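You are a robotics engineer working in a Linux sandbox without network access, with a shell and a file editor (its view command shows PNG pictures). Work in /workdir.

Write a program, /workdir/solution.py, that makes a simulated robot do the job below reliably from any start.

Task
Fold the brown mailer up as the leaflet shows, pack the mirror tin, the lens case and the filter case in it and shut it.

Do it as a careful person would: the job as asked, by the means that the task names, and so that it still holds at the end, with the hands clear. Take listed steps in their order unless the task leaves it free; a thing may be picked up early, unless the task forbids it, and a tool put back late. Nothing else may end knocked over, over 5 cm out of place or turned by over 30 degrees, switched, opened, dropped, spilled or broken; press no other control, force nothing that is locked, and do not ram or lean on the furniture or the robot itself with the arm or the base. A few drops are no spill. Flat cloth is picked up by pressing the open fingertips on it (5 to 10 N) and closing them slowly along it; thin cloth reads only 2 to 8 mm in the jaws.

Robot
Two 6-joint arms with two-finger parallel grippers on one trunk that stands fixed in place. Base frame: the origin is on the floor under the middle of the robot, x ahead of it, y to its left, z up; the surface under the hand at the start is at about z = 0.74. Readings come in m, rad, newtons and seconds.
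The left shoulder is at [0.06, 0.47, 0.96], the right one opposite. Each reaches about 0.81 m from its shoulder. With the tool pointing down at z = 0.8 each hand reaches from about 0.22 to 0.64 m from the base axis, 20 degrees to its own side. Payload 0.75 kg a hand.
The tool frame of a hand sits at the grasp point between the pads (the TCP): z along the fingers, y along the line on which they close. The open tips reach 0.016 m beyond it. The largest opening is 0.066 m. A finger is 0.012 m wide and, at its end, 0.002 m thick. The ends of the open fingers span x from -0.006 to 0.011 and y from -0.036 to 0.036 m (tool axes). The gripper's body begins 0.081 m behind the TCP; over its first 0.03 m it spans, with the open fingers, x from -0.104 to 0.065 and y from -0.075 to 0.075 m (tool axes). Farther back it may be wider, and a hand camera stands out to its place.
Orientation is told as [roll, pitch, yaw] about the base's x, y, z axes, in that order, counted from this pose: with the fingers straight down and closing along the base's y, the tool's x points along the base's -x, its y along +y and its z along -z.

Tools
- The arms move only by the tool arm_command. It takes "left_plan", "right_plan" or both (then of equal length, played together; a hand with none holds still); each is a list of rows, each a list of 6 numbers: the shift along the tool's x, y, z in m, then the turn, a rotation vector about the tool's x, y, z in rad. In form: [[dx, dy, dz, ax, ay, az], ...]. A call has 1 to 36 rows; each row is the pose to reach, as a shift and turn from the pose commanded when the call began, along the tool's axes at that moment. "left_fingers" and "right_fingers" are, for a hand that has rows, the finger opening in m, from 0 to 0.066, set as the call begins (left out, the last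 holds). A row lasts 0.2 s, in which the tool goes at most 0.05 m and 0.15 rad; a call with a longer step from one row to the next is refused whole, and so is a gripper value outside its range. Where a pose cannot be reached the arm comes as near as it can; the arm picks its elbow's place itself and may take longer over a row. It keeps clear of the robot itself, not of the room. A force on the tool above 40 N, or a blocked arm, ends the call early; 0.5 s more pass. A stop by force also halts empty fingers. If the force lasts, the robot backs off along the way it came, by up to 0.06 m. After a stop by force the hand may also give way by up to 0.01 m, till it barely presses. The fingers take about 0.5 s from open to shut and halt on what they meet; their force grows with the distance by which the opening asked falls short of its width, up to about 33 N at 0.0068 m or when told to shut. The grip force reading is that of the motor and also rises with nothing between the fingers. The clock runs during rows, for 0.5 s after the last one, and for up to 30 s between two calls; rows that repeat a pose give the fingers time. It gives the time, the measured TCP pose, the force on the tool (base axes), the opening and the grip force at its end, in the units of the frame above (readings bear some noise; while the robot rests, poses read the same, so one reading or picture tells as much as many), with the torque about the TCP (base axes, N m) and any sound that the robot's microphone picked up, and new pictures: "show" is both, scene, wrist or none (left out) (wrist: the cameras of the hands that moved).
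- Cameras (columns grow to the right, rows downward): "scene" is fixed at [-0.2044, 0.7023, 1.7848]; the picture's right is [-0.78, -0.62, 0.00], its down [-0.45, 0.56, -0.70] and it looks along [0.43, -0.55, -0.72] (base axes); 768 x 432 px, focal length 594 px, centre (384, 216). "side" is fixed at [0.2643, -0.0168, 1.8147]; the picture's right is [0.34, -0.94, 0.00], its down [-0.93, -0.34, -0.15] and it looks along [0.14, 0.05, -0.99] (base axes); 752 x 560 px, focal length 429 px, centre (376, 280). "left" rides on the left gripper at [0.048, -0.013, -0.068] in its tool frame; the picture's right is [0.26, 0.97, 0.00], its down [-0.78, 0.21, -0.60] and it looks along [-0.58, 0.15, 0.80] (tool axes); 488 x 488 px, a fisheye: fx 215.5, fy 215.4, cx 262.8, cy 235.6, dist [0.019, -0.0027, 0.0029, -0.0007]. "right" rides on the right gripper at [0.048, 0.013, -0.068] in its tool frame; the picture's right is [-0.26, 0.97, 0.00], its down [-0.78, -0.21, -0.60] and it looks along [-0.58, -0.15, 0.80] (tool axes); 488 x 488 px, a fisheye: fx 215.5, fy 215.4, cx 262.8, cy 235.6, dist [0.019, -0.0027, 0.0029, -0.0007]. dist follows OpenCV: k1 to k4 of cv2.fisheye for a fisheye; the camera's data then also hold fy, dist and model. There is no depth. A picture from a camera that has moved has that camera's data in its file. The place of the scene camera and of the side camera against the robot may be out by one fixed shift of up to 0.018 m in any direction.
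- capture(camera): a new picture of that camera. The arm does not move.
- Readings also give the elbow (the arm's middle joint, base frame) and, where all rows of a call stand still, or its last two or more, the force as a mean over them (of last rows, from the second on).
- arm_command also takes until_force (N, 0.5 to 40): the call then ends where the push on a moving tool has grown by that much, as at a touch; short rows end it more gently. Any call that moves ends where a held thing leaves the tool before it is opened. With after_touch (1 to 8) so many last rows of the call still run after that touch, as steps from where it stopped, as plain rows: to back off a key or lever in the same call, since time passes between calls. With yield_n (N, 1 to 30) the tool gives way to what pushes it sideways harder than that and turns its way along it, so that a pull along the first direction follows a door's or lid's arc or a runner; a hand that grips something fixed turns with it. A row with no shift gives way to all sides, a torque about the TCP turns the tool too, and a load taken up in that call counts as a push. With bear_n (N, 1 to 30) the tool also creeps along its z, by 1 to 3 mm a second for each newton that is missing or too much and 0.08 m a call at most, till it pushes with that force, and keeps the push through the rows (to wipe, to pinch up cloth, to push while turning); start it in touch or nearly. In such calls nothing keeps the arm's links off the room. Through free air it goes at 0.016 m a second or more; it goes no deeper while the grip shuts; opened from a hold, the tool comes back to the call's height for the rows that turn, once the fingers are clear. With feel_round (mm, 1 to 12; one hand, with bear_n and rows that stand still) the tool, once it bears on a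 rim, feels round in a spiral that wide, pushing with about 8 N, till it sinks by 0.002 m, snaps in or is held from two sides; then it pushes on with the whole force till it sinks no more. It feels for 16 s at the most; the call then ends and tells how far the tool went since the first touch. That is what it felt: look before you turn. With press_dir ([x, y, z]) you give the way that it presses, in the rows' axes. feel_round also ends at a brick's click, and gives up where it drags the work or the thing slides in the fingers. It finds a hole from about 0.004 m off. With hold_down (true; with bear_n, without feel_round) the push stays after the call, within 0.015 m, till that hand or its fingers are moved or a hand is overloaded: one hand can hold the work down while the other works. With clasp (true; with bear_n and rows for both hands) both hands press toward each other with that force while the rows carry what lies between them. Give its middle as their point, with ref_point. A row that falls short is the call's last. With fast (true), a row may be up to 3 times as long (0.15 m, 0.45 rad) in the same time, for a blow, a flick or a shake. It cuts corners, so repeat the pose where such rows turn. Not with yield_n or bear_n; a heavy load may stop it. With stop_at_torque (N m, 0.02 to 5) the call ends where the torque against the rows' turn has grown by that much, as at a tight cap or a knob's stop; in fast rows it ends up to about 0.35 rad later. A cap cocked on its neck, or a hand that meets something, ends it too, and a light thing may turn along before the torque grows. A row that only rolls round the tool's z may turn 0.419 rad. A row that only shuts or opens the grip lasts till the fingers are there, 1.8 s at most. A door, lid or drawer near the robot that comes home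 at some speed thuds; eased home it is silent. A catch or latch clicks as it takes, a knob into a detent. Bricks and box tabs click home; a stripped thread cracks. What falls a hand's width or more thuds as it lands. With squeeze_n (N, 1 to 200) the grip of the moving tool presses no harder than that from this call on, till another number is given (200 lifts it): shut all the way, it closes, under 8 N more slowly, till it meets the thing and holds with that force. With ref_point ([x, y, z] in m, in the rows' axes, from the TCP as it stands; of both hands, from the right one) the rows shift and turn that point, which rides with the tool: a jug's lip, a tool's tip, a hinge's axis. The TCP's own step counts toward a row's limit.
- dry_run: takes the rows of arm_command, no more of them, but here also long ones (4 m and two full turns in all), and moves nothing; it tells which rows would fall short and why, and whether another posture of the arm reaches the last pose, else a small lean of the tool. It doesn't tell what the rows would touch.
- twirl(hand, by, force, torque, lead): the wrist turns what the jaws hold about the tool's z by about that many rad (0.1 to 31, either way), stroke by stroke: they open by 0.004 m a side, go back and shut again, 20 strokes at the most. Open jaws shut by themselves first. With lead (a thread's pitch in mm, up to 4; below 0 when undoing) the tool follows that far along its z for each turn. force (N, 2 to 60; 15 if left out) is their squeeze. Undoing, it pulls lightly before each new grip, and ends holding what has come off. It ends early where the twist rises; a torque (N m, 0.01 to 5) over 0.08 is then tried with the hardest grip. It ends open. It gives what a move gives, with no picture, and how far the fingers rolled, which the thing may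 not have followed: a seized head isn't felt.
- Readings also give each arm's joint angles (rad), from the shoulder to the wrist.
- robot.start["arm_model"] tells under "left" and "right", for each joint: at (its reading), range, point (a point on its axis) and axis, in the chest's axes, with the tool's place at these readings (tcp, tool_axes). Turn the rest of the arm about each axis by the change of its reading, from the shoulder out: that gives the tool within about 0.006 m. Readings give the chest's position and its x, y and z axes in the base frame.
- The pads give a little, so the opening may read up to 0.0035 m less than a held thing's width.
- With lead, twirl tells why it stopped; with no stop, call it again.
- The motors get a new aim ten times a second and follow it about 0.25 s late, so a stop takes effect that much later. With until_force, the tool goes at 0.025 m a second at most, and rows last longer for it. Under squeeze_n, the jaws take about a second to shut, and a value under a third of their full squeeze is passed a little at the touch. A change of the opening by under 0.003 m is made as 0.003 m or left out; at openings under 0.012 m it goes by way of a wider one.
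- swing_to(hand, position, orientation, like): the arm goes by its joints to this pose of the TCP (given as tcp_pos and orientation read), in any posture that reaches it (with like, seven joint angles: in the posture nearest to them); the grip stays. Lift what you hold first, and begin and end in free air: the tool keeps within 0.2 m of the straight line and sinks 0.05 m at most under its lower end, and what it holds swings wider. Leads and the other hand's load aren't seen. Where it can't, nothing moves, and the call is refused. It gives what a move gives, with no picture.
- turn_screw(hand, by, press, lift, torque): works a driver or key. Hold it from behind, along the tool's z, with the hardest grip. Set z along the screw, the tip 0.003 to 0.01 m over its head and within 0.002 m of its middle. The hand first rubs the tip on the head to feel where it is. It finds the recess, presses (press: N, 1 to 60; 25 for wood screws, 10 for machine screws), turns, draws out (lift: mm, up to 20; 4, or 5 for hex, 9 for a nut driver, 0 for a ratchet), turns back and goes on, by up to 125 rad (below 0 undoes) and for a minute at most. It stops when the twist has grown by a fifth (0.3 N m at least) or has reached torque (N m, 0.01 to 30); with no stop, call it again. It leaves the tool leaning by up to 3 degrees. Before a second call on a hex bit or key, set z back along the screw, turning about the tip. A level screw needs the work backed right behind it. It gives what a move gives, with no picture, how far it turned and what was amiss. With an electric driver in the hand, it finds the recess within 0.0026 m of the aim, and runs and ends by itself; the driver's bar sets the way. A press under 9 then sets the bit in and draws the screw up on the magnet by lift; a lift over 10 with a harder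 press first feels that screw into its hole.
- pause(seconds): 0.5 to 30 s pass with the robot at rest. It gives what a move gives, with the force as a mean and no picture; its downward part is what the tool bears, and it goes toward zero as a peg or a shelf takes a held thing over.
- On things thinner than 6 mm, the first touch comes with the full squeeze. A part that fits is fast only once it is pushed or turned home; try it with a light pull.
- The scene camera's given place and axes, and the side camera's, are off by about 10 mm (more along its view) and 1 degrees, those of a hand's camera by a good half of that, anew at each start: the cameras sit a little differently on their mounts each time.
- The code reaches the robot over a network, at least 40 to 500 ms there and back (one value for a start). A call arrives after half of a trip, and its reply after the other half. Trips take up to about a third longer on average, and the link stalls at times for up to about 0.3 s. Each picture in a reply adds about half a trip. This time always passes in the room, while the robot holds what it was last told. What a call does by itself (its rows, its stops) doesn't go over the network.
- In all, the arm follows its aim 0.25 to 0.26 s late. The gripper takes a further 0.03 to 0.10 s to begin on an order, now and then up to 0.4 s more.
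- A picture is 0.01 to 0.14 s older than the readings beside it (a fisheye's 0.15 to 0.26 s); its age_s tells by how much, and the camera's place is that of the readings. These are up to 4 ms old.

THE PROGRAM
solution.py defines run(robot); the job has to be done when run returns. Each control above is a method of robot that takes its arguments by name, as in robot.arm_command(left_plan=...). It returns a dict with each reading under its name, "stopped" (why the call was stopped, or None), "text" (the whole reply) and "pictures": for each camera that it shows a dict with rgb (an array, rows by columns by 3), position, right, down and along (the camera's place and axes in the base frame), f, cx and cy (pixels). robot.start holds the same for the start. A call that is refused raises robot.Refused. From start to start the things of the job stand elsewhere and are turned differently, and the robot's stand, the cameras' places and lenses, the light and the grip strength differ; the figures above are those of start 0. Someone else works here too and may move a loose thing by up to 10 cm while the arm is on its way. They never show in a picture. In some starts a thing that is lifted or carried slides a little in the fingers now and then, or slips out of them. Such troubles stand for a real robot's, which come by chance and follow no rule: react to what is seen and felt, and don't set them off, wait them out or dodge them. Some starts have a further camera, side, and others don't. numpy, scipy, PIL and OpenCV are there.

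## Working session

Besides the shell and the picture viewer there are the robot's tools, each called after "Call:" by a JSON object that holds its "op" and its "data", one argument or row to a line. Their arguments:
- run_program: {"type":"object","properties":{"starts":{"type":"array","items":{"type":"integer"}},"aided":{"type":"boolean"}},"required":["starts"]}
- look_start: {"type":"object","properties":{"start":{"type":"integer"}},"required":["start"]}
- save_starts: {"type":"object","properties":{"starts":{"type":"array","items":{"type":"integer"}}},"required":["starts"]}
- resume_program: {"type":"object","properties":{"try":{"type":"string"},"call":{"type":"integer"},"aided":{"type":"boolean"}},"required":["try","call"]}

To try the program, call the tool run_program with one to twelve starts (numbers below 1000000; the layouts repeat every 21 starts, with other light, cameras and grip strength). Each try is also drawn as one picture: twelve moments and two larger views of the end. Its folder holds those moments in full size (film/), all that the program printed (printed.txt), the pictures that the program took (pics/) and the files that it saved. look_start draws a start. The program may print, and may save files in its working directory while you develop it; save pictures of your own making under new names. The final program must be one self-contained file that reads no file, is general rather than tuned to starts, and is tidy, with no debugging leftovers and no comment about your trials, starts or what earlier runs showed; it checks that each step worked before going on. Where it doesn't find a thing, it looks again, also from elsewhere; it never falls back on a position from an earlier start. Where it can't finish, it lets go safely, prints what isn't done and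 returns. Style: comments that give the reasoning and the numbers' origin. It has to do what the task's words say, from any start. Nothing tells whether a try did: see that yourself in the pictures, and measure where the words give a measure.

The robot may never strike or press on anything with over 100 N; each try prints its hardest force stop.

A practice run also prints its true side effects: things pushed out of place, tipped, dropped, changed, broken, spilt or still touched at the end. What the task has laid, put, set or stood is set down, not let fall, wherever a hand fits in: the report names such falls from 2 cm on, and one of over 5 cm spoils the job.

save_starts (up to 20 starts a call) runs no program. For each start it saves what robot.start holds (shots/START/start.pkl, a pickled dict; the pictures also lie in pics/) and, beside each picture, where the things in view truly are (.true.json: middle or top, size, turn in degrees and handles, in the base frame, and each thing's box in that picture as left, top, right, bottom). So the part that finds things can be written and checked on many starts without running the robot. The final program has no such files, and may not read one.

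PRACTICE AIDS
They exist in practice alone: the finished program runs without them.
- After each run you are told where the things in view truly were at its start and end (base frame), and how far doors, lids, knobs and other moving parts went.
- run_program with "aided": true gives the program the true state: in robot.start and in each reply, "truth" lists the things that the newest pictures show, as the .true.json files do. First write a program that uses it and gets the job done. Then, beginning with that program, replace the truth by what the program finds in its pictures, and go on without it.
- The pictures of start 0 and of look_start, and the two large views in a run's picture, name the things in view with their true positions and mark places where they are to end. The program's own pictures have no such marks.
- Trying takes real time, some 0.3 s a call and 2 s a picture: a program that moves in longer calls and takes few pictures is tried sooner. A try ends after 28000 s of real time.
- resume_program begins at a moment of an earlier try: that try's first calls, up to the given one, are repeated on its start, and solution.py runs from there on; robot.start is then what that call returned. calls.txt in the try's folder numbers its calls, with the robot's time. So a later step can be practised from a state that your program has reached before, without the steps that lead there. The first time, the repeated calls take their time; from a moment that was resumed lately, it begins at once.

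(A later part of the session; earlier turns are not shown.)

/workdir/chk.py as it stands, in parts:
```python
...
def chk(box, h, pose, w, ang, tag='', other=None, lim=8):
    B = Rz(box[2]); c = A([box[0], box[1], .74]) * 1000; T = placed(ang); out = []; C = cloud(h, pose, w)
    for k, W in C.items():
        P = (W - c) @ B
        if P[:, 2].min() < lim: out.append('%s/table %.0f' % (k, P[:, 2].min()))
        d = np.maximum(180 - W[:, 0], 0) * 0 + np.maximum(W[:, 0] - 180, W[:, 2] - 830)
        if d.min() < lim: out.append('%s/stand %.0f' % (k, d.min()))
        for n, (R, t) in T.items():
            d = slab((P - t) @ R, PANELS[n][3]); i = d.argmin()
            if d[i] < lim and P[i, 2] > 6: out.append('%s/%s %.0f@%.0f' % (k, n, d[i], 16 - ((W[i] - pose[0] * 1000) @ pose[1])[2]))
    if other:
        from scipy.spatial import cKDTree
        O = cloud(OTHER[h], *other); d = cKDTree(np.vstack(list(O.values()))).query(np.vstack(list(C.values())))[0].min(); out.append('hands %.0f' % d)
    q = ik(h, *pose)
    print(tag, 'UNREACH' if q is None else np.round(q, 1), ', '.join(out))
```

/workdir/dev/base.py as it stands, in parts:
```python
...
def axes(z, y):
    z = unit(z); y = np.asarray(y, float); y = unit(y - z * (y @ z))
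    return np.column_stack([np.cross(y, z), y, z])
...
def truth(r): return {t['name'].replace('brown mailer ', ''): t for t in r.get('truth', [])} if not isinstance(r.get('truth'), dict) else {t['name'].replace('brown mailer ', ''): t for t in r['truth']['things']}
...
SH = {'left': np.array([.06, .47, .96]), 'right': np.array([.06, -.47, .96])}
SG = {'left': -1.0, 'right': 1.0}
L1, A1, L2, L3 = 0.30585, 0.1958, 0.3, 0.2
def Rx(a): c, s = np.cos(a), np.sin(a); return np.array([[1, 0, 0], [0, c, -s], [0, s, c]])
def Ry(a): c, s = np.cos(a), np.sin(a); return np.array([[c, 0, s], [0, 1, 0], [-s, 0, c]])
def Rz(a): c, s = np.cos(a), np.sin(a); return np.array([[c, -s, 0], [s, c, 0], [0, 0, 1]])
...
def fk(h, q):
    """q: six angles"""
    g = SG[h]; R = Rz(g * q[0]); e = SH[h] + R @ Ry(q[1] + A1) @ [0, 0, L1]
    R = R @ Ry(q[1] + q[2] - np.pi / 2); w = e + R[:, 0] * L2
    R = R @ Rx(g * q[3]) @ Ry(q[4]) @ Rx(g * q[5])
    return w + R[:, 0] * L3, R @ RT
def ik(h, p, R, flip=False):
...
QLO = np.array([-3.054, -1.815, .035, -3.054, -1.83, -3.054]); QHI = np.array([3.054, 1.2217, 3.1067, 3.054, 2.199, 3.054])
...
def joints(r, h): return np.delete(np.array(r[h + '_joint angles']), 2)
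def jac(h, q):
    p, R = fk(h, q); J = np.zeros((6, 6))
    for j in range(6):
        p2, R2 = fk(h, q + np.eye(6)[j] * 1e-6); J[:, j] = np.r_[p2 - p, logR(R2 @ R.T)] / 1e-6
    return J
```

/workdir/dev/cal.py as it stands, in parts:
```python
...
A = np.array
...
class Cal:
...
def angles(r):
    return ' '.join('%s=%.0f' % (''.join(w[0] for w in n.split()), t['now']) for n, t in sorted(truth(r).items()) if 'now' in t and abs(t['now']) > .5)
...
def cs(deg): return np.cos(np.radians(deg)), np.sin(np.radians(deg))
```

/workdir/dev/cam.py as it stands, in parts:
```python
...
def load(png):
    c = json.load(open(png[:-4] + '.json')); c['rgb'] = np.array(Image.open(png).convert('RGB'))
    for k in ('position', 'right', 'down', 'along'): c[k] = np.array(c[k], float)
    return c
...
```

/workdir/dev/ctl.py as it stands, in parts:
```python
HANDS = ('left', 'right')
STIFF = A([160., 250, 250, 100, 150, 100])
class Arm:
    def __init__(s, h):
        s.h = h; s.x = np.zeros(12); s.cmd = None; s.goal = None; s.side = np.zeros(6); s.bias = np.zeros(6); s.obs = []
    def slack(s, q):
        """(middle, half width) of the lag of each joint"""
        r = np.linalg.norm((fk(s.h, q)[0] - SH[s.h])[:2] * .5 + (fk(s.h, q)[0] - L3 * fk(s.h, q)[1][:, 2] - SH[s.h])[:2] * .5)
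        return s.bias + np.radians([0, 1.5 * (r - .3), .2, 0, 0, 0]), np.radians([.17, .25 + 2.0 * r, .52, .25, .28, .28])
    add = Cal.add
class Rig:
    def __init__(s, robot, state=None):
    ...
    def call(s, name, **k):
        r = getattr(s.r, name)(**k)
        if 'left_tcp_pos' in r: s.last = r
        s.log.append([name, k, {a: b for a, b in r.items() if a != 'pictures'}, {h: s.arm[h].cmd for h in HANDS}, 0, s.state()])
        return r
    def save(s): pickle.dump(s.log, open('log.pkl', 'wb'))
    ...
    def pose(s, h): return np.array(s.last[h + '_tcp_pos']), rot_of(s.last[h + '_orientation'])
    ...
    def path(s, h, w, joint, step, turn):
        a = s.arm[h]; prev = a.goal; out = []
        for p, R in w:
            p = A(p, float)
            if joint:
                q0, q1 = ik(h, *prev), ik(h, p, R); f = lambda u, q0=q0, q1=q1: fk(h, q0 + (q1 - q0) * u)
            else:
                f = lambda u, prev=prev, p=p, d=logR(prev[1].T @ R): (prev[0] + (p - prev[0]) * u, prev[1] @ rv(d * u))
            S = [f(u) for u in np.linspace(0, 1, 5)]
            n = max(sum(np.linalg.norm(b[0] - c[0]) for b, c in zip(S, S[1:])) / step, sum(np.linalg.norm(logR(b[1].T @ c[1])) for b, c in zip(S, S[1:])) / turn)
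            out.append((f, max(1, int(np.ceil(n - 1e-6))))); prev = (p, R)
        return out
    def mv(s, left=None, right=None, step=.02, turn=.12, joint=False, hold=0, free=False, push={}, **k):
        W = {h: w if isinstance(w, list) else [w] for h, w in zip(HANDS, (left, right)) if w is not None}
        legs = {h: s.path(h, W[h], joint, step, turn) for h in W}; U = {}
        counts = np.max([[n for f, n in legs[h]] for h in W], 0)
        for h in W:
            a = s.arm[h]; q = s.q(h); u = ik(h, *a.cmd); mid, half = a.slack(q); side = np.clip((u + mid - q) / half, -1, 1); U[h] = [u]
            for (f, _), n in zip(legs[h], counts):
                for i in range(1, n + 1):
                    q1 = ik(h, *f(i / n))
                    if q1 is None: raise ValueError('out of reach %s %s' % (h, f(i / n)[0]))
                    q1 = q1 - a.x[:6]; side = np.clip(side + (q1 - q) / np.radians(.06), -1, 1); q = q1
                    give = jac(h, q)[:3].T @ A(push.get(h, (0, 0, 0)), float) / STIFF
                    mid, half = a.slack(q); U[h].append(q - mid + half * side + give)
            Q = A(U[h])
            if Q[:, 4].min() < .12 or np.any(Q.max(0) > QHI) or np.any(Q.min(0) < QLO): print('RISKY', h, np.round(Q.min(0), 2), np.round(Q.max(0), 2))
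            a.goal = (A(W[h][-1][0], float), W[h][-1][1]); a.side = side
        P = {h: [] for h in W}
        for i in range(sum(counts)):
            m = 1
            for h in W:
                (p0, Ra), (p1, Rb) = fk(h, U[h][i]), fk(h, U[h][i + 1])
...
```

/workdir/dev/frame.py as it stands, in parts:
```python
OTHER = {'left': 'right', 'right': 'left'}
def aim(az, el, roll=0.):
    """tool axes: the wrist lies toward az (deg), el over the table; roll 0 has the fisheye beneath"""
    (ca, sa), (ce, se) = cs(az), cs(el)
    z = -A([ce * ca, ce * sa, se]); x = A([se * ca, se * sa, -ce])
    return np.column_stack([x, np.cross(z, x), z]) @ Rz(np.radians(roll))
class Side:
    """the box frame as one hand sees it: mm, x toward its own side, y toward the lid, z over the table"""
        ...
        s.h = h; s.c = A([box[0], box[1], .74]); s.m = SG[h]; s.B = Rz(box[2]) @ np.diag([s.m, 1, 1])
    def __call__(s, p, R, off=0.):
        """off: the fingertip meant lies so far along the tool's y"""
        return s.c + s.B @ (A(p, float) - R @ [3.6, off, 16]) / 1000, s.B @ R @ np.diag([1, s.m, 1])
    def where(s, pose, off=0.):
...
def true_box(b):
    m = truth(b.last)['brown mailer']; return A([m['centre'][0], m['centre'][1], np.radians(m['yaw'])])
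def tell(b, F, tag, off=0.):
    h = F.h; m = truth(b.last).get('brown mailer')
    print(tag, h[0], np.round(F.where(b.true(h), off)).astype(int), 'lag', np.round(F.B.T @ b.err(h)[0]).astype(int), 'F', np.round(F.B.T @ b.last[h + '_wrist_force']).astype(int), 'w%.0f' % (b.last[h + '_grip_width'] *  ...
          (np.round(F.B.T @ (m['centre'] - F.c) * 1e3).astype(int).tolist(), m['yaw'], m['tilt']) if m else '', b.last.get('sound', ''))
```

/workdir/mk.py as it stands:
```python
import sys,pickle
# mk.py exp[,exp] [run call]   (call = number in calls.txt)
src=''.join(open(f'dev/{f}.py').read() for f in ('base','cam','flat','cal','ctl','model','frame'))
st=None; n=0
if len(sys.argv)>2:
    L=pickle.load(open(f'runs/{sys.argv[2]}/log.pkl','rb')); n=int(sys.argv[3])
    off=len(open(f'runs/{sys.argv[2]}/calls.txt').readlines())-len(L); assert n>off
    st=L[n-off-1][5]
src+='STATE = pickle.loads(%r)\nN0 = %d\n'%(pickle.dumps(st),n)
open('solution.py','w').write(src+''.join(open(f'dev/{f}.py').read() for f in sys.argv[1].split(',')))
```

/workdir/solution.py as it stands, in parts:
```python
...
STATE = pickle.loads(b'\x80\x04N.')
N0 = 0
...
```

Call:
{"op": "run_program", "data": {
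  "starts": [9,3],
  "aided": true
}}

```text
start 9: the program ran to its end; ended at 281 s after 98 calls; force stops 0; side effects: none; picture: runs/016_start9/film.png
truly, at the start (base frame, m): brown mailer middle [0.367, 0.065, 0.741], turned -97.0 degrees; mirror tin middle [0.365, 0.356, 0.748], turned 42.0 degrees; brown mailer inside top [0.371, 0.064, 0.743], turned -97.0 degrees; lens case middle [0.554, 0.258, 0.748], turned -77.0 degrees; filter case middle [0.257, -0.204, 0.748], turned 59.0 degrees; brown mailer right wall top middle [0.349, -0.089, 0.741], turned to -0.0 degrees (shut 90.0, open 0.0); brown mailer right outer wall middle [0.352, -0.057, 0.741], turned to -0.0 degrees (shut 90.0, open 0.0); brown mailer right inner wall middle [0.345, -0.12, 0.741], turned to -0.0 degrees (shut 90.0, open 0.0); brown mailer right front ear middle [0.275, -0.037, 0.741], turned to -0.0 degrees (shut 90.0, open 0.0); brown mailer right back ear middle [0.432, -0.056, 0.741], turned to 0.0 degrees (shut 90.0, open 0.0); brown mailer right lid wing middle [0.513, -0.056, 0.741], turned to 0.0 degrees (shut 90.0, open 0.0); brown mailer front wall middle [0.287, 0.074, 0.741], turned to 0.0 degrees (shut 90.0, open 0.0); brown mailer back wall middle [0.447, 0.055, 0.741], turned to -0.0 degrees (shut 90.0, open 0.0); brown mailer left inner wall middle [0.389, 0.25, 0.741], turned to -0.0 degrees (shut 90.0, open 0.0); brown mailer left wall top middle [0.385, 0.219, 0.741], turned to -0.0 degrees (shut 90.0, open 0.0); brown mailer lid middle [0.525, 0.046, 0.741], turned to -0.0 degrees (shut 90.0, open 0.0)
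truly, at the end (base frame, m): brown mailer middle [0.367, 0.065, 0.741], turned -97.0 degrees; mirror tin middle [0.365, 0.356, 0.748], turned 42.0 degrees; brown mailer inside top [0.371, 0.064, 0.743], turned -97.0 degrees; lens case middle [0.554, 0.258, 0.748], turned -77.0 degrees; filter case middle [0.257, -0.204, 0.748], turned 59.0 degrees; brown mailer left inner wall middle [0.389, 0.25, 0.741], turned to -0.0 degrees (shut 90.0, open 0.0); brown mailer right inner wall middle [0.345, -0.12, 0.741], turned to -0.0 degrees (shut 90.0, open 0.0); brown mailer left wall top middle [0.385, 0.219, 0.741], turned to -0.0 degrees (shut 90.0, open 0.0); brown mailer left outer wall middle [0.381, 0.186, 0.741], turned to -0.0 degrees (shut 90.0, open 0.0); brown mailer right wall top middle [0.349, -0.089, 0.741], turned to -0.0 degrees (shut 90.0, open 0.0); brown mailer left back ear middle [0.459, 0.167, 0.741], turned to 0.0 degrees (shut 90.0, open 0.0); brown mailer right outer wall middle [0.352, -0.057, 0.741], turned to -0.0 degrees (shut 90.0, open 0.0); brown mailer right back ear middle [0.432, -0.056, 0.741], turned to 0.0 degrees (shut 90.0, open 0.0); brown mailer left front ear middle [0.302, 0.186, 0.741], turned to -0.0 degrees (shut 90.0, open 0.0); brown mailer left lid wing middle [0.538, 0.148, 0.741], turned to 0.0 degrees (shut 90.0, open 0.0); brown mailer right lid wing middle [0.513, -0.056, 0.741], turned to 0.0 degrees (shut 90.0, open 0.0)
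truly, parts that move: brown mailer right wall top turns from 90 (shut) to 0 (open) degrees: -0 at the start, -0 to -0 on the way, -0 at the end; brown mailer right outer wall turns from 90 (shut) to 0 (open) degrees: -0 at the start, -0 to -0 on the way, -0 at the end; brown mailer right inner wall turns from 90 (shut) to 0 (open) degrees: -0 at the start, -0 to -0 on the way, -0 at the end; brown mailer right front ear turns from 90 (shut) to 0 (open) degrees: -0 at the start, -0 to -0 on the way, -0 at the end; brown mailer right back ear turns from 90 (shut) to 0 (open) degrees: 0 at the start, 0 to 0 on the way, 0 at the end; brown mailer right lid wing turns from 90 (shut) to 0 (open) degrees: 0 at the start, 0 to 0 on the way, 0 at the end; brown mailer front wall turns from 90 (shut) to 0 (open) degrees: 0 at the start, 0 to 0 on the way, 0 at the end; brown mailer back wall turns from 90 (shut) to 0 (open) degrees: -0 at the start, -0 to -0 on the way, -0 at the end

start 3: the program ran to its end; ended at 322 s after 101 calls; force stops 0; side effects: none; picture: runs/016_start3/film.png
truly, at the start (base frame, m): brown mailer middle [0.482, 0.209, 0.741], turned 110.0 degrees; mirror tin middle [0.28, 0.343, 0.748], turned -66.0 degrees; brown mailer inside top [0.478, 0.208, 0.743], turned 110.0 degrees; lens case middle [0.316, 0.469, 0.748], turned -122.0 degrees; filter case middle [0.332, -0.181, 0.748], turned 97.0 degrees; brown mailer tuck flap middle [0.261, 0.13, 0.741], turned to -0.0 degrees (shut 90.0, open 0.0); brown mailer left lid wing middle [0.366, 0.058, 0.741], turned to 0.0 degrees (shut 90.0, open 0.0); brown mailer lid middle [0.332, 0.155, 0.741], turned to -0.0 degrees (shut 90.0, open 0.0); brown mailer left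 back ear middle [0.446, 0.076, 0.741], turned to 0.0 degrees (shut 90.0, open 0.0); brown mailer back wall middle [0.406, 0.182, 0.741], turned to -0.0 degrees (shut 90.0, open 0.0); brown mailer right lid wing middle [0.297, 0.252, 0.741], turned to 0.0 degrees (shut 90.0, open 0.0); brown mailer left outer wall middle [0.523, 0.094, 0.741], turned to -0.0 degrees (shut 90.0, open 0.0); brown mailer right back ear middle [0.369, 0.288, 0.741], turned to 0.0 degrees (shut 90.0, open 0.0); brown mailer left wall top middle [0.534, 0.063, 0.741], turned to -0.0 degrees (shut 90.0, open 0.0); brown mailer left inner wall middle [0.545, 0.034, 0.741], turned to -0.0 degrees (shut 90.0, open 0.0); brown mailer right inner wall middle [0.419, 0.384, 0.741], turned to -0.0 degrees (shut 90.0, open 0.0)
truly, at the end (base frame, m): brown mailer middle [0.482, 0.209, 0.741], turned 110.0 degrees; mirror tin middle [0.28, 0.343, 0.748], turned -66.0 degrees; brown mailer inside top [0.478, 0.208, 0.743], turned 110.0 degrees; lens case middle [0.316, 0.469, 0.748], turned -122.0 degrees; filter case middle [0.332, -0.181, 0.748], turned 97.0 degrees; brown mailer tuck flap middle [0.261, 0.13, 0.741], turned to -0.0 degrees (shut 90.0, open 0.0); brown mailer lid middle [0.332, 0.155, 0.741], turned to -0.0 degrees (shut 90.0, open 0.0); brown mailer right lid wing middle [0.297, 0.252, 0.741], turned to 0.0 degrees (shut 90.0, open 0.0); brown mailer back wall middle [0.406, 0.182, 0.741], turned to -0.0 degrees (shut 90.0, open 0.0); brown mailer left lid wing middle [0.366, 0.058, 0.741], turned to 0.0 degrees (shut 90.0, open 0.0); brown mailer right back ear middle [0.369, 0.288, 0.741], turned to 0.0 degrees (shut 90.0, open 0.0); brown mailer left back ear middle [0.446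, 0.076, 0.741], turned to 0.0 degrees (shut 90.0, open 0.0); brown mailer right outer wall middle [0.44, 0.324, 0.741], turned to -0.0 degrees (shut 90.0, open 0.0); brown mailer right wall top middle [0.429, 0.355, 0.741], turned to -0.0 degrees (shut 90.0, open 0.0); brown mailer left outer wall middle [0.523, 0.094, 0.741], turned to -0.0 degrees (shut 90.0, open 0.0); brown mailer right inner wall middle [0.419, 0.384, 0.741], turned to -0.0 degrees (shut 90.0, open 0.0)
truly, parts that move: brown mailer tuck flap turns from 90 (shut) to 0 (open) degrees: -0 at the start, -0 to -0 on the way, -0 at the end; brown mailer left lid wing turns from 90 (shut) to 0 (open) degrees: 0 at the start, 0 to 0 on the way, 0 at the end; brown mailer lid turns from 90 (shut) to 0 (open) degrees: -0 at the start, -0 to -0 on the way, -0 at the end; brown mailer left back ear turns from 90 (shut) to 0 (open) degrees: 0 at the start, 0 to 0 on the way, 0 at the end; brown mailer back wall turns from 90 (shut) to 0 (open) degrees: -0 at the start, -0 to -0 on the way, -0 at the end; brown mailer right lid wing turns from 90 (shut) to 0 (open) degrees: 0 at the start, 0 to 0 on the way, 0 at the end; brown mailer left outer wall turns from 90 (shut) to 0 (open) degrees: -0 at the start, -0 to -0 on the way, -0 at the end; brown mailer right back ear turns from 90 (shut) to 0 (open) degrees: 0 at the start, 0 to 0 on the way, 0 at the end
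```

```bash
cd /workdir; cat > t15.py <<'E'
exec(open('dev/base.py').read())
def feats(h,q):
    J=jac(h,q); p,R=fk(h,q); w=p-L3*R[:,2]
    # levers of gravity: mass at the hand (60 mm past wrist), at the wrist, at the elbow
    out=[]
    for pt in (lambda p,R:p-.13*R[:,2], lambda p,R:p-.2*R[:,2], lambda p,R:p-.13*R[:,2]-.05*R[:,0]):
        z=pt(p,R)[2]; out.append([(pt(*fk(h,q+np.eye(6)[j]*1e-6))[2]-z)/1e-6 for j in range(6)])
    return np.array(out)
for run in ('016_start9','016_start3'):
  L=pickle.load(open(f'runs/{run}/log.pkl','rb'))
  for h in ('left','right'):
    E=[];S=[];G=[];K=[]; prev=None
    for l in L:
        q=joints(l[2],h)
        if len(l)>6:
            u=ik(h,*l[3][h]); E.append(np.degrees(q-u)); S.append(np.sign(q-prev)*(abs(q-prev)>.01)); G.append(feats(h,q)); K.append(l[6]=='far')
        prev=q
    E,S,G,K=map(np.array,(E,S,G,K)); s=''
    for j in range(6):
        m=(S[:,j]!=0); g=G[m,0,j]; X=np.c_[np.ones(m.sum()),g,S[m,j],S[m,j]*abs(g),S[m,j]*K[m]]
        if j in(0,5): X=np.c_[np.ones(m.sum()),G[m,2,j]-G[m,0,j],S[m,j],0*g,S[m,j]*K[m]]
        c=np.linalg.lstsq(X,E[m,j],rcond=1e-6)[0]; print(run[4:],h[0],j,m.sum(),np.round(c,2),'rms %.2f'%np.std(E[m,j]-X@c),'g',np.round([g.min(),g.max()],2))
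E
python3 t15.py
```

```text
start9 l 0 80 [ 0.02 -0.   -0.21  0.    0.  ] rms 0.12 g [0. 0.]
start9 l 1 82 [-0.11 -3.37 -0.27 -1.89  0.  ] rms 0.13 g [-0.54 -0.22]
start9 l 2 86 [ 0.41  0.55 -0.31 -0.53  0.01] rms 0.20 g [-0.3  -0.15]
start9 l 3 85 [-0.03 -6.42 -0.13 -0.96 -0.02] rms 0.21 g [-0.01  0.04]
start9 l 4 85 [-0.04 -5.88 -0.26 -1.32  0.  ] rms 0.19 g [-0.03  0.06]
start9 l 5 89 [-0.03 -1.51 -0.21  0.   -0.1 ] rms 0.29 g [0. 0.]
start9 r 0 84 [-0.02 -0.   -0.16  0.   -0.02] rms 0.13 g [0. 0.]
start9 r 1 85 [-0.21 -3.35 -0.16 -2.26 -0.05] rms 0.22 g [-0.53 -0.25]
start9 r 2 84 [ 0.59  0.79 -0.56  0.12 -0.02] rms 0.18 g [-0.3  -0.16]
start9 r 3 82 [-0.09 -5.66 -0.27  1.64 -0.05] rms 0.23 g [-0.01  0.06]
start9 r 4 86 [ 0.03 -5.97 -0.23 -1.8   0.02] rms 0.19 g [-0.03  0.05]
start9 r 5 87 [-0.03 -2.55 -0.19  0.   -0.05] rms 0.29 g [0. 0.]
start3 l 0 84 [ 0.   -0.   -0.16  0.   -0.03] rms 0.13 g [0. 0.]
start3 l 1 84 [ 0.08 -2.71 -0.42 -1.24 -0.01] rms 0.17 g [-0.52 -0.24]
start3 l 2 86 [-0.01 -1.2  -0.75  1.29 -0.  ] rms 0.17 g [-0.3  -0.18]
start3 l 3 86 [ 0.01 -7.8  -0.23 -4.02  0.03] rms 0.25 g [-0.01  0.05]
start3 l 4 83 [-0.01 -4.05 -0.24 -0.95  0.05] rms 0.18 g [-0.04  0.05]
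start3 l 5 86 [-0.05 -2.04 -0.29  0.   -0.01] rms 0.27 g [0. 0.]
start3 r 0 81 [ 0.07  0.   -0.13  0.   -0.04] rms 0.17 g [0. 0.]
start3 r 1 82 [ 0.09 -2.61 -0.34 -1.85  0.  ] rms 0.15 g [-0.49 -0.16]
start3 r 2 80 [ 0.55  0.85 -0.31 -0.9  -0.05] rms 0.20 g [-0.3  -0.06]
start3 r 3 85 [ 0.07 -9.13 -0.11 -3.79  0.07] rms 0.29 g [-0.    0.05]
start3 r 4 85 [-0.07 -5.14 -0.28 -0.06  0.06] rms 0.19 g [-0.03  0.07]
start3 r 5 88 [-0.02 -3.42 -0.19  0.   -0.06] rms 0.39 g [0. 0.]
```

```bash
cd /workdir; python3 - <<'E'
s=open('dev/ctl.py').read()
a=s.index("    def slack(s, q):"); b=s.index("    add = Cal.add")
s=s[:a]+'''    def slack(s, q):
        """(middle, half width) of the lag of each joint"""
        J = jac(s.h, q); R = fk(s.h, q)[1]
        g = J[2] + np.cross(J[3:].T, -.13 * R[:, 2])[:, 2]
        return s.bias + np.radians(A([0, 0, .33, 0, 0, 0]) - A([0, 3., 0, 6.5, 5.3, 0]) * g), np.radians([.17, .3 + 1.8 * abs(g[1]), .45, .25, .27, .25])
'''+s[b:]
s=s.replace("""        for p, R in w:
            p = A(p, float)""","""        for p, R, *_ in w:
            p = A(p, float)""")
s=s.replace("""            for (f, _), n in zip(legs[h], counts):
                for i in range(1, n + 1):""","""            for (f, _), n, w in zip(legs[h], counts, W[h]):
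                f0 = a.push; a.push = A(w[2] if len(w) > 2 else push.get(h, (0, 0, 0)), float)
                for i in range(1, n + 1):""")
s=s.replace("A(push.get(h, (0, 0, 0)), float) / STIFF\n                    mid","(f0 + (a.push - f0) * i / n) / STIFF\n                    mid")
s=s.replace("s.obs = []\n    def slack","s.obs = []; s.push = np.zeros(3)\n    def slack")
open('dev/ctl.py','w').write(s)
s=open('dev/base.py').read()
a=s.index("def jac(h, q):")
s=s[:a]+'''def jac(h, q):
    g = SG[h]; R = Rz(g * q[0]); e = SH[h] + R @ Ry(q[1] + A1) @ [0, 0, L1]
    R2 = R @ Ry(q[1] + q[2] - np.pi / 2); w = e + R2[:, 0] * L2
    R3 = R2 @ Rx(g * q[3]); x = (R3 @ Ry(q[4]))[:, 0]
    ax = np.array([[0, 0, g], R[:, 1], R[:, 1], g * R2[:, 0], R3[:, 1], g * x])
    return np.vstack([np.cross(ax, w + x * L3 - np.array([SH[h], SH[h], e, w, w, w])).T, ax.T])
'''
open('dev/base.py','w').write(s)
s=open('dev/frame.py').read()
s=s.replace('''    def __call__(s, p, R, off=0.):
        """off: the fingertip meant lies so far along the tool's y"""
        return s.c + s.B @ (A(p, float) - R @ [3.6, off, 16]) / 1000, s.B @ R @ np.diag([1, s.m, 1])''','''    def __call__(s, p, R, off=0., push=(0, 0, 0)):
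        """off: the fingertip meant lies so far along the tool's y"""
        return s.c + s.B @ (A(p, float) - R @ [3.6, off, 16]) / 1000, s.B @ R @ np.diag([1, s.m, 1]), s.B @ A(push, float)''')
open('dev/frame.py','w').write(s)
s=open('chk.py').read().replace("q = ik(h, *pose)","q = ik(h, *pose[:2])"); open('chk.py','w').write(s)
E
cat > dev/sk0.py <<'E'
FRONT = A([0, 0, -np.pi / 2])
def wrap(a): return (a + np.pi) % (2 * np.pi) - np.pi
def feasible(h, poses, m=.08):
    Q = [ik(h, *P[:2]) for P in poses]
    return all(q is not None and q[4] > .28 and q[2] > .35 and np.all(q > QLO + m) and np.all(q < QHI - m) for q in Q)
def world(h, p, R, push=(0, 0, 0)):
    """tip at p (m, base frame), R as aim() gives it for that side"""
    F = Side([p[0], p[1], FRONT[2]], h); return F([0, 0, (p[2] - .74) * 1000], R, 0, push)
def park(b, hands=HANDS, **k):
    b.mv(**{h: Side([.3, 0, FRONT[2]], h)([300, 0, 190], aim(-10, 80, 60)) for h in hands}, joint=True, step=.045, turn=.14, free=True, **k)
def carry(b, h, item, to, yaw=None):
    """item: x, y, direction across it"""
    for el in (90, 80, 70, 60):
        best = None
        for k in range(-4, 5):
            a = item[2] + k * item[3]; y = A([np.cos(a), np.sin(a), 0]); x = A([-y[1], y[0], 0]); x = x * np.sign(x @ (A([*item[:2], 0]) - SH[h]))
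            R = axes(x * cs(el)[0] - [0, 0, cs(el)[1]], y); P = lambda c, z, R=R: (A([c[0], c[1], .74 + z]) - R @ [.0036, 0, .016] + R[:, 2] * .004, R)
            turn = Rz(np.arctan2(*(A(to[:2]) - SH[h][:2])[::-1]) - np.arctan2(*(A(item[:2]) - SH[h][:2])[::-1]))
            S = [P(item, .09), P(item, .008), P(to, .09, turn @ R), P(to, .009, turn @ R)]
            if feasible(h, S):
                cost = abs(ik(h, *S[0])[5])
                if best is None or cost < best[0]: best = cost, S
        if best: break
    S = best[1]
    b.mv(**{h: S[0], h + '_fingers': .066}, joint=True, step=.045, turn=.14, free=True); b.mv(**{h: S[1]})
    b.mv(**{h: S[1], h + '_fingers': 0.}, hold=4); print('grip', b.last[h + '_grip_width'])
    b.mv(**{h: [S[0], S[2], S[3]]}, step=.03); b.mv(**{h: S[3], h + '_fingers': .066}, hold=2); b.mv(**{h: S[2]}, step=.04)
def stroke(b, c0, c1, turn, r=.09):
    """drag the card's point c0 to c1 and turn it about that point"""
    U = np.linspace(0, 1, 7); W = {}; up = {}
    for h in HANDS:
        pts = [np.r_[c0 + (c1 - c0) * u + r * A(cs(-90 * SG[h] + np.degrees(turn) * (u - .5))), .743] for u in U]
        for el, az in [(e, a) for e in (75, 65, 55, 45) for a in (0, 15, -15, -60)]:
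            R = aim(az, el, 0); lift = A([0, 0, .0049 * cs(el)[0]])
            W[h] = [world(h, p + lift, R, (0, 0, -7)) for p in pts]; up[h] = [world(h, p + [0, 0, z], R) for p in (pts[0], pts[-1]) for z in (.06, .012)]
            if feasible(h, W[h] + up[h]): break
        else: raise ValueError('no pose')
    b.mv(**{h: up[h][0] for h in HANDS}, left_fingers=0., right_fingers=0., joint=True, step=.045, turn=.14, free=True)
    b.mv(**{h: [up[h][1], W[h][0][:2], W[h][0], W[h][0]] + W[h][1:] + [W[h][-1], W[h][-1][:2], up[h][2]] for h in HANDS}, step=.015)
def pivot(box): return box[:2] + .035 * A([-np.sin(box[2]), np.cos(box[2])])
def slide(b, x0, see):
    goal = A([x0, 0, FRONT[2]])
    for i in range(8):
        box = see(); d = pivot(goal) - pivot(box); turn = wrap(goal[2] - box[2]); print('box', np.round(box[:2] * 1e3), np.round(np.degrees(box[2])))
        if np.linalg.norm(d) < .008 and abs(turn) < .04: return
        if np.linalg.norm(d) > .03: turn = 0
        stroke(b, pivot(box), pivot(goal), turn / np.ceil(abs(turn) / 1.2 + 1e-6))
def see_true(b):
    b.call('capture', camera='side'); b.call('pause', seconds=.5); return true_box(b)
E
cat > dev/e11.py <<'E'
def run(robot):
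    b = Rig(robot, STATE); see_true(b); T = truth(b.last)
    carry(b, 'right', [.257, -.204, np.radians(59 + 90), np.pi], [.36, -.38])
    slide(b, .32, lambda: see_true(b)); park(b); see_true(b); print('AT', N0 + len(b.log)); b.save()
E
python3 - <<'E'
import pickle
L=pickle.load(open('/workdir/runs/008_start9/log.pkl','rb'))
for l in L:
    for h in ('left','right'): l[5][h]['bias']*=0
pickle.dump(L,open('/workdir/runs/008_start9/log.pkl','wb'))
E
python3 mk.py sk0,e11 008_start9 14
```

```text
(no output)
```

Call:
{"op": "resume_program", "data": {
  "try": "008_start9",
  "call": 14,
  "aided": true
}}

```text
start 9: the program ran to its end; ended at 67 s after 21 calls; force stops 0; side effects: none; picture: runs/017_start9/film.png
truly, at the start (base frame, m): brown mailer middle [0.367, 0.065, 0.741], turned -97.0 degrees; mirror tin middle [0.365, 0.356, 0.748], turned 42.0 degrees; brown mailer inside top [0.371, 0.064, 0.743], turned -97.0 degrees; lens case middle [0.554, 0.258, 0.748], turned -77.0 degrees; filter case middle [0.257, -0.204, 0.748], turned 59.0 degrees; brown mailer right wall top middle [0.349, -0.089, 0.741], turned to -0.0 degrees (shut 90.0, open 0.0); brown mailer right outer wall middle [0.352, -0.057, 0.741], turned to -0.0 degrees (shut 90.0, open 0.0); brown mailer right inner wall middle [0.345, -0.12, 0.741], turned to -0.0 degrees (shut 90.0, open 0.0); brown mailer right front ear middle [0.275, -0.037, 0.741], turned to -0.0 degrees (shut 90.0, open 0.0); brown mailer right back ear middle [0.432, -0.056, 0.741], turned to 0.0 degrees (shut 90.0, open 0.0); brown mailer right lid wing middle [0.513, -0.056, 0.741], turned to 0.0 degrees (shut 90.0, open 0.0); brown mailer front wall middle [0.287, 0.074, 0.741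], turned to 0.0 degrees (shut 90.0, open 0.0); brown mailer back wall middle [0.447, 0.055, 0.741], turned to -0.0 degrees (shut 90.0, open 0.0); brown mailer left inner wall middle [0.389, 0.25, 0.741], turned to -0.0 degrees (shut 90.0, open 0.0); brown mailer left wall top middle [0.385, 0.219, 0.741], turned to -0.0 degrees (shut 90.0, open 0.0); brown mailer lid middle [0.525, 0.046, 0.741], turned to -0.0 degrees (shut 90.0, open 0.0)
truly, at the end (base frame, m): brown mailer middle [0.322, 0.003, 0.742], turned -92.0 degrees; mirror tin middle [0.365, 0.356, 0.748], turned 42.0 degrees; brown mailer inside top [0.326, 0.003, 0.743], turned -92.0 degrees; lens case middle [0.554, 0.258, 0.748], turned -77.0 degrees; filter case middle [0.362, -0.379, 0.748], turned 21.0 degrees; brown mailer left inner wall middle [0.328, 0.189, 0.742], turned to 0.0 degrees (shut 90.0, open 0.0); brown mailer right inner wall middle [0.317, -0.183, 0.742], turned to 0.1 degrees (shut 90.0, open 0.0); brown mailer left wall top middle [0.327, 0.158, 0.742], turned to 0.1 degrees (shut 90.0, open 0.0); brown mailer right wall top middle [0.318, -0.152, 0.742], turned to 0.1 degrees (shut 90.0, open 0.0); acetone dropper middle [0.265, -0.502, 0.785], turned -90.0 degrees; brown mailer left outer wall middle [0.326, 0.126, 0.742], turned to 0.0 degrees (shut 90.0, open 0.0); brown mailer right outer wall middle [0.319, -0.119, 0.742], turned to 0.0 degrees (shut 90.0, open 0.0); brown mailer left front ear middle [0.246, 0.118, 0.742], turned to 0.1 degrees (shut 90.0, open 0.0); lens tissue pack middle [0.355, -0.523, 0.771], turned -90.0 degrees; brown mailer right front ear middle [0.24, -0.107, 0.742], turned to 0.0 degrees (shut 90.0, open 0.0); brown mailer left back ear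 middle [0.405, 0.113, 0.742], turned to 0.1 degrees (shut 90.0, open 0.0)
truly, parts that move: brown mailer right wall top turns from 90 (shut) to 0 (open) degrees: -0 at the start, -0 to 0.1 on the way, 0.1 at the end; brown mailer right outer wall turns from 90 (shut) to 0 (open) degrees: -0 at the start, -0 to -0 on the way, 0 at the end; brown mailer right inner wall turns from 90 (shut) to 0 (open) degrees: -0 at the start, -0 to 0.1 on the way, 0.1 at the end; brown mailer right front ear turns from 90 (shut) to 0 (open) degrees: -0 at the start, -0 to -0 on the way, 0 at the end; brown mailer right back ear turns from 90 (shut) to 0 (open) degrees: 0 at the start, 0 to 0.1 on the way, 0.1 at the end; brown mailer right lid wing turns from 90 (shut) to 0 (open) degrees: 0 at the start, 0 to 0 on the way, 0 at the end; brown mailer front wall turns from 90 (shut) to 0 (open) degrees: 0 at the start, 0 to 0 on the way, 0 at the end; brown mailer back wall turns from 90 (shut) to 0 (open) degrees: -0 at the start, -0 to -0 on the way, 0 at the end
grip 0.039
box [367.  65.] -97.0
box [329.   7.] -96.0
box [322.   3.] -92.0
AT 35
```

```bash
cd /workdir; cat > dev/sk1.py <<'E'
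TRAVEL = dict(joint=True, step=.045, turn=.14, free=True)
def wall_pt(sg, x, th, r, d=4.):
    c, s = cs(th); return [x, sg * (51.5 + r * c + d * s), 1.5 + r * s - d * c]
def raise_flap(F, hinge, out, r, top, E, f=4., need=1.5):
    """pad against the free edge of a flat flap, then along its arc; hinge: (x, y), out: unit (x, y)"""
    o = A([*out, 0.]); up = A([0, 0, 1.]); H = A([*hinge, 0.]); W = [F(H + o * (r + 10) + up * 20, E, -33), F(H + o * (r + 10), E, -33), F(H + o * (r + 1), E, -33), F(H + o * r, E, -33, -f * o), F(H + o * r, E, -33, -f * o)]
    for t in np.arange(10, top + 1, 10):
        c, s = cs(t); press = f * np.clip((70 - t) / 20, 0, 1)
        W.append(F(H + o * (r * c + 1.5 * s) + up * (r * s - max(0, t - 50) * .2), E, -33, -press * (o * c + up * s) + need * (up * c - o * s)))
    return W
def back_up(b, see):
    box = see(); F = Side(box, 'right'); G = Side(box, 'left'); F.c[2] += ZFIX['right']
    H = aim(-90, 50, 0); E = aim(0, 84, 90)
    b.mv(left=G([10, -20, 90], H), right=F([140, 172, 70], E, -33), left_fingers=.066, right_fingers=.066, **TRAVEL)
    b.mv(left=[G([10, 0, 16], H), G([10, 0, 5], H), G([10, 0, 5], H, 0, [0, 0, -13])], step=.015); tell(b, G, 'hold')
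    W = raise_flap(F, (82.2, 172), (1, 0), 48.2, 80, E)
    b.mv(right=W[0], step=.03); b.mv(right=W[1:], step=.006, hold=8); tell(b, F, 'wing', -33)
    b.mv(right=[F([115, 172, 36], E, -33), F([137, 172, 22], aim(0, 60, 90), -33), F([125, 168, 12], aim(0, 29, 90), -33)]); tell(b, F, 'back', -33)
    b.mv(right=F([94, 166, 3], aim(0, 29, 90), -33), step=.007); tell(b, F, 'wedge', -33)
    print('AT', N0 + len(b.log))
    for t, x, el in ((7, 92, 28), (14, 86, 24), (22, 78, 18), (35, 74, 10), (50, 74, 8), (65, 74, 8), (80, 74, 8), (97, 74, 8), (70, 74, 8), (42, 74, 8)):
        c, s = cs(t); b.mv(right=F(wall_pt(1, x, t, 115, 0), Rx(np.radians(t * .8)) @ aim(0, el, 90), -33, [0, -1.5 * s, 1.5 * c]), step=.01); tell(b, F, 'lift%d' % t, -33)
        if t in (22, 97): b.call('capture', camera='right'); b.call('capture', camera='scene')
ZFIX = {'right': -.0027, 'left': 0}
E
cat > dev/e.py <<'E'
def run(robot):
    b = Rig(robot, STATE); see = lambda: see_true(b)
    try: back_up(b, see)
    finally: b.save()
E
python3 mk.py sk0,sk1,e 017_start9 35
```

```text
(no output)
```

Call:
{"op": "resume_program", "data": {
  "try": "017_start9",
  "call": 35,
  "aided": true
}}

```text
start 9: the program ran to its end; ended at 100 s after 22 calls; force stops 0; side effects: optics mailer is still touched; picture: runs/018_start9/film.png
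truly, at the start (base frame, m): brown mailer middle [0.367, 0.065, 0.741], turned -97.0 degrees; mirror tin middle [0.365, 0.356, 0.748], turned 42.0 degrees; brown mailer inside top [0.371, 0.064, 0.743], turned -97.0 degrees; lens case middle [0.554, 0.258, 0.748], turned -77.0 degrees; filter case middle [0.257, -0.204, 0.748], turned 59.0 degrees; brown mailer right wall top middle [0.349, -0.089, 0.741], turned to -0.0 degrees (shut 90.0, open 0.0); brown mailer right outer wall middle [0.352, -0.057, 0.741], turned to -0.0 degrees (shut 90.0, open 0.0); brown mailer right inner wall middle [0.345, -0.12, 0.741], turned to -0.0 degrees (shut 90.0, open 0.0); brown mailer right front ear middle [0.275, -0.037, 0.741], turned to -0.0 degrees (shut 90.0, open 0.0); brown mailer right back ear middle [0.432, -0.056, 0.741], turned to 0.0 degrees (shut 90.0, open 0.0); brown mailer right lid wing middle [0.513, -0.056, 0.741], turned to 0.0 degrees (shut 90.0, open 0.0); brown mailer front wall middle [0.287, 0.074, 0.741], turned to 0.0 degrees (shut 90.0, open 0.0); brown mailer back wall middle [0.447, 0.055, 0.741], turned to -0.0 degrees (shut 90.0, open 0.0); brown mailer left inner wall middle [0.389, 0.25, 0.741], turned to -0.0 degrees (shut 90.0, open 0.0); brown mailer left wall top middle [0.385, 0.219, 0.741], turned to -0.0 degrees (shut 90.0, open 0.0); brown mailer lid middle [0.525, 0.046, 0.741], turned to -0.0 degrees (shut 90.0, open 0.0)
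truly, at the end (base frame, m): brown mailer middle [0.324, 0.003, 0.741], turned -91.0 degrees; mirror tin middle [0.365, 0.356, 0.748], turned 42.0 degrees; brown mailer inside top [0.328, 0.003, 0.743], turned -91.0 degrees; lens case middle [0.554, 0.258, 0.748], turned -77.0 degrees; filter case middle [0.362, -0.379, 0.748], turned 21.0 degrees; brown mailer front wall middle [0.244, 0.004, 0.742], turned to 0.3 degrees (shut 90.0, open 0.0); brown mailer back wall middle [0.405, 0.002, 0.741], turned to 0.0 degrees (shut 90.0, open 0.0); brown mailer left outer wall middle [0.326, 0.125, 0.741], turned to 0.0 degrees (shut 90.0, open 0.0); brown mailer right lid wing middle [0.483, -0.102, 0.742], turned to -0.0 degrees (shut 90.0, open 0.0); brown mailer right back ear middle [0.402, -0.11, 0.742], turned to 0.1 degrees (shut 90.0, open 0.0); brown mailer left front ear middle [0.246, 0.116, 0.742], turned to 0.1 degrees (shut 90.0, open 0.0); brown mailer left back ear middle [0.405, 0.115, 0.742], turned to 0.1 degrees (shut 90.0, open 0.0); brown mailer right outer wall middle [0.323, -0.12, 0.742], turned to 0.2 degrees (shut 90.0, open 0.0); brown mailer lid middle [0.484, 0.001, 0.741], turned to -0.0 degrees (shut 90.0, open 0.0); brown mailer left wall top middle [0.326, 0.158, 0.742], turned to 0.1 degrees (shut 90.0, open 0.0); brown mailer right front ear middle [0.244, -0.109, 0.742], turned to 0.0 degrees (shut 90.0, open 0.0)
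truly, parts that move: brown mailer right wall top turns from 90 (shut) to 0 (open) degrees: -0 at the start, -0 to 0.1 on the way, 0.1 at the end; brown mailer right outer wall turns from 90 (shut) to 0 (open) degrees: -0 at the start, -0 to 0.2 on the way, 0.2 at the end; brown mailer right inner wall turns from 90 (shut) to 0 (open) degrees: -0 at the start, -0 to 0.1 on the way, 0.1 at the end; brown mailer right front ear turns from 90 (shut) to 0 (open) degrees: -0 at the start, -0 to -0 on the way, 0 at the end; brown mailer right back ear turns from 90 (shut) to 0 (open) degrees: 0 at the start, 0 to 0.1 on the way, 0.1 at the end; brown mailer right lid wing turns from 90 (shut) to 0 (open) degrees: 0 at the start, -0.1 to 0 on the way, -0 at the end; brown mailer front wall turns from 90 (shut) to 0 (open) degrees: 0 at the start, 0 to 0.3 on the way, 0.3 at the end; brown mailer back wall turns from 90 (shut) to 0 (open) degrees: -0 at the start, -0 to -0 on the way, 0 at the end
hold l [11  0  4] lag [ 1  0 -1] F [ 8 -5 18] w66  ([0, 0, 1], -92.0, 0) 
wing r [ 89 171  42] lag [-3 -1  1] F [ 7 -6  0] w66  ([0, 2, 4], -91.0, 0) 
back r [125 170  12] lag [0 1 0] F [-1  0  1] w66  ([0, 2, 4], -91.0, 0) 
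wedge r [ 95 169   6] lag [1 3 3] F [ 4 -4  3] w66  ([0, 2, 4], -91.0, 0) 
AT 43
lift7 r [ 90 167  17] lag [-1  1  2] F [-2  5 -3] w66  ([0, 2, 4], -91.0, 0) 
lift14 r [ 84 165  30] lag [-1  2  1] F [-3  5 -4] w66  ([0, 2, 4], -91.0, 0) 
lift22 r [ 77 160  47] lag [-1  2  2] F [-2  4 -3] w66  ([0, 2, 4], -91.0, 0) 
lift35 r [ 72 146  68] lag [-2  0  1] F [-2  4 -4] w66  ([0, 2, 4], -91.0, 0) 
lift50 r [ 72 126  90] lag [-2  1  1] F [-1  4 -4] w66  ([0, 2, 4], -91.0, 0) 
lift65 r [ 72 101 107] lag [-2  1  1] F [-2  3 -4] w66  ([0, 2, 4], -91.0, 0) 
lift80 r [ 73  72 114] lag [-1  1 -1] F [-2  3 -4] w66  ([0, 2, 4], -91.0, 0) 
lift97 r [ 72  38 116] lag [-2  0  0] F [-2  1  3] w66  ([0, 2, 4], -91.0, 0) 
lift70 r [ 73  91 111] lag [-1  0  1] F [ 2 -3  2] w66  ([0, 2, 4], -91.0, 0) 
lift42 r [ 73 138  79] lag [-1  0  0] F [ 1 -4  3] w66  ([0, 2, 4], -91.0, 0)
```

```bash
cd /workdir; python3 - <<'E'
s=open('dev/sk1.py').read()
s=s.replace("F(H + o * (r + 10), E, -33), F(H + o * (r + 1), E, -33), F(H + o * r, E, -33, -f * o), F(H + o * r, E, -33, -f * o)]","F(H + o * (r + 8), E, -33, -2.5 * up), F(H + o * (r + 8), E, -33, -2.5 * up), F(H + o * r, E, -33, -2.5 * up - 2 * o), F(H + o * r, E, -33, -2.5 * up - f * o), F(H + o * r, E, -33, -2.5 * up - f * o), F(H + o * r, E, -33, -f * o)]").replace("f=4.","f=5.")
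s=s.replace("b.mv(right=W[1:], step=.006, hold=8); tell(b, F, 'wing', -33)","b.mv(right=W[1:6], step=.006); tell(b, F, 'in', -33); b.mv(right=W[6:], step=.006, hold=8); tell(b, F, 'wing', -33); assert truth(b.last)['right lid wing']['now'] > 30")
s=s.replace("'right': -.0027","'right': -.002")
open('dev/sk1.py','w').write(s)
E
python3 mk.py sk0,sk1,e 017_start9 35
```

```text
(no output)
```

Call:
{"op": "resume_program", "data": {
  "try": "017_start9",
  "call": 35,
  "aided": true
}}

```text
start 9: the program crashed; ended at 82 s after 7 calls; force stops 0; side effects: optics mailer is still touched; picture: runs/019_start9/film.png
truly, at the start (base frame, m): brown mailer middle [0.367, 0.065, 0.741], turned -97.0 degrees; mirror tin middle [0.365, 0.356, 0.748], turned 42.0 degrees; brown mailer inside top [0.371, 0.064, 0.743], turned -97.0 degrees; lens case middle [0.554, 0.258, 0.748], turned -77.0 degrees; filter case middle [0.257, -0.204, 0.748], turned 59.0 degrees; brown mailer right wall top middle [0.349, -0.089, 0.741], turned to -0.0 degrees (shut 90.0, open 0.0); brown mailer right outer wall middle [0.352, -0.057, 0.741], turned to -0.0 degrees (shut 90.0, open 0.0); brown mailer right inner wall middle [0.345, -0.12, 0.741], turned to -0.0 degrees (shut 90.0, open 0.0); brown mailer right front ear middle [0.275, -0.037, 0.741], turned to -0.0 degrees (shut 90.0, open 0.0); brown mailer right back ear middle [0.432, -0.056, 0.741], turned to 0.0 degrees (shut 90.0, open 0.0); brown mailer right lid wing middle [0.513, -0.056, 0.741], turned to 0.0 degrees (shut 90.0, open 0.0); brown mailer front wall middle [0.287, 0.074, 0.741], turned to 0.0 degrees (shut 90.0, open 0.0); brown mailer back wall middle [0.447, 0.055, 0.741], turned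 to -0.0 degrees (shut 90.0, open 0.0); brown mailer left inner wall middle [0.389, 0.25, 0.741], turned to -0.0 degrees (shut 90.0, open 0.0); brown mailer left wall top middle [0.385, 0.219, 0.741], turned to -0.0 degrees (shut 90.0, open 0.0); brown mailer lid middle [0.525, 0.046, 0.741], turned to -0.0 degrees (shut 90.0, open 0.0)
truly, at the end (base frame, m): brown mailer middle [0.324, 0.003, 0.741], turned -91.0 degrees; mirror tin middle [0.365, 0.356, 0.748], turned 42.0 degrees; brown mailer inside top [0.328, 0.003, 0.743], turned -91.0 degrees; lens case middle [0.554, 0.258, 0.748], turned -77.0 degrees; filter case middle [0.362, -0.379, 0.748], turned 21.0 degrees; brown mailer right lid wing middle [0.483, -0.102, 0.745], turned to 8.3 degrees (shut 90.0, open 0.0); brown mailer front wall middle [0.244, 0.004, 0.742], turned to 0.3 degrees (shut 90.0, open 0.0); brown mailer lid middle [0.484, 0.001, 0.742], turned to 0.3 degrees (shut 90.0, open 0.0); brown mailer back wall middle [0.405, 0.002, 0.741], turned to 0.0 degrees (shut 90.0, open 0.0); brown mailer tuck flap middle [0.559, 0.0, 0.742], turned to 0.0 degrees (shut 90.0, open 0.0); brown mailer left outer wall middle [0.326, 0.125, 0.742], turned to 0.0 degrees (shut 90.0, open 0.0); brown mailer right back ear middle [0.402, -0.111, 0.742], turned to 0.1 degrees (shut 90.0, open 0.0); brown mailer left front ear middle [0.247, 0.116, 0.742], turned to 0.1 degrees (shut 90.0, open 0.0); brown mailer left back ear middle [0.405, 0.114, 0.742], turned to 0.1 degrees (shut 90.0, open 0.0); brown mailer right outer wall middle [0.323, -0.12, 0.742], turned to 0.1 degrees (shut 90.0, open 0.0); brown mailer right front ear middle [0.244, -0.109, 0.742], turned to 0.0 degrees (shut 90.0, open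 0.0)
truly, parts that move: brown mailer right wall top turns from 90 (shut) to 0 (open) degrees: -0 at the start, -0 to 0.1 on the way, 0.1 at the end; brown mailer right outer wall turns from 90 (shut) to 0 (open) degrees: -0 at the start, -0 to 0.1 on the way, 0.1 at the end; brown mailer right inner wall turns from 90 (shut) to 0 (open) degrees: -0 at the start, -0 to 0.1 on the way, 0.1 at the end; brown mailer right front ear turns from 90 (shut) to 0 (open) degrees: -0 at the start, -0 to -0 on the way, 0 at the end; brown mailer right back ear turns from 90 (shut) to 0 (open) degrees: 0 at the start, 0 to 0.1 on the way, 0.1 at the end; brown mailer right lid wing turns from 90 (shut) to 0 (open) degrees: 0 at the start, 0 to 8.3 on the way, 8.3 at the end; brown mailer front wall turns from 90 (shut) to 0 (open) degrees: 0 at the start, 0 to 0.3 on the way, 0.3 at the end; brown mailer back wall turns from 90 (shut) to 0 (open) degrees: -0 at the start, -0 to -0 on the way, 0 at the end
hold l [10  0  5] lag [0 0 0] F [ 8 -5 19] w66  ([0, 1, 2], -92.0, 0) 
in r [133 172  -1] lag [ 3  1 -1] F [ 8 -5  5] w66  ([1, 1, 3], -92.0, 0) 
wing r [ 89 171  42] lag [-3 -1  0] F [ 6 -7  0] w66 rlw=8 ([0, 2, 3], -91.0, 0) 
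Traceback (most recent call last):
  File "solution.py", line 495, in run
    try: back_up(b, see)
         ~~~~~~~^^^^^^^^
  File "solution.py", line 485, in back_up
    b.mv(right=W[0], step=.03); b.mv(right=W[1:6], step=.006); tell(b, F, 'in', -33); b.mv(right=W[6:], step=.006, hold=8); tell(b, F, 'wing', -33); assert truth(b.last)['right lid wing']['now'] > 30
                                                                                                                                                            ^^^^^^^^^^^^^^^^^^^^^^^^^^^^^^^^^^^^^^^^^^^
AssertionError
```

```bash
cd /workdir; cat > dev/e.py <<'E'
def nick(b, F, hinge, out, r, top, E, f, name, fine=False):
    o = A([*out, 0.]); up = A([0, 0, 1.]); H = A([*hinge, 0.]); h = F.h
    b.mv(**{h: F(H + o * (r + 10) + up * 15, E, -33)}, step=.03)
    W = [F(H + o * (r + 8), E, -33, -2.5 * up)] * 2 + [F(H + o * r, E, -33, -2.5 * up - 3 * o)] + [F(H + o * r, E, -33, -2.5 * up - f * o)] * 2
    b.mv(**{h: W}, step=.006); tell(b, F, 'in', -33); W = [F(H + o * r, E, -33, -f * o)]
    for t in np.arange(5, top + 1, 5):
        c, s = cs(t); W.append(F(H + o * (r * c + 1.5 * s) + up * r * s, E, -33, -f * (o * c + up * s)))
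        if fine: b.mv(**{h: W}, step=.006); tell(b, F, ' %d' % t, -33); W = []
    if W: b.mv(**{h: W}, step=.006); tell(b, F, 'top', -33)
    b.mv(**{h: F(H + o * (r + 15) + up * 25, E, -33)}); b.mv(**{h: F(H + o * (r + 15) + up * 90, E, -33)}, step=.04); print(name, angles(b.last))
def run(robot):
    b = Rig(robot, STATE); see = lambda: see_true(b)
    try:
        for h, hold, hinge, r, f, fine in (('right', [40, 172], (82.2, 172), 48.2, 9, 1), ('left', [40, 172], (82.2, 172), 48.2, 9, 0), ('right', [20, 0], (158.4, 25), 54.6, 9, 0), ('left', [20, 0], (158.4, -25), 54.6, 6, 0), ('right', [20, -80], (90, -75), 46.8, 9, 0), ('left', [20, 80], (90, 75), 46.8, 6, 0)):
            box = see(); F = Side(box, h); o = OTHER[h]; G = Side(box, o); H = aim(10, 62, 0); E = aim(0, 85, 90)
            b.mv(**{o: G([*hold, 90], H), h: F([hinge[0] + r + 10, hinge[1], 90], E, -33), o + '_fingers': 0., h + '_fingers': .066}, **TRAVEL)
            b.mv(**{o: [G([*hold, 16], H), G([*hold, 5], H), G([*hold, 5], H, 0, [0, 0, -18])]}, step=.015)
            nick(b, F, hinge, (1, 0), r, 40, E, f, h + str(hinge), fine)
            b.mv(**{o: [G([*hold, 5], H), G([*hold, 90], H)]}, step=.03); park(b)
    finally: b.save()
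E
python3 mk.py sk0,sk1,e 017_start9 35
```

```text
(no output)
```

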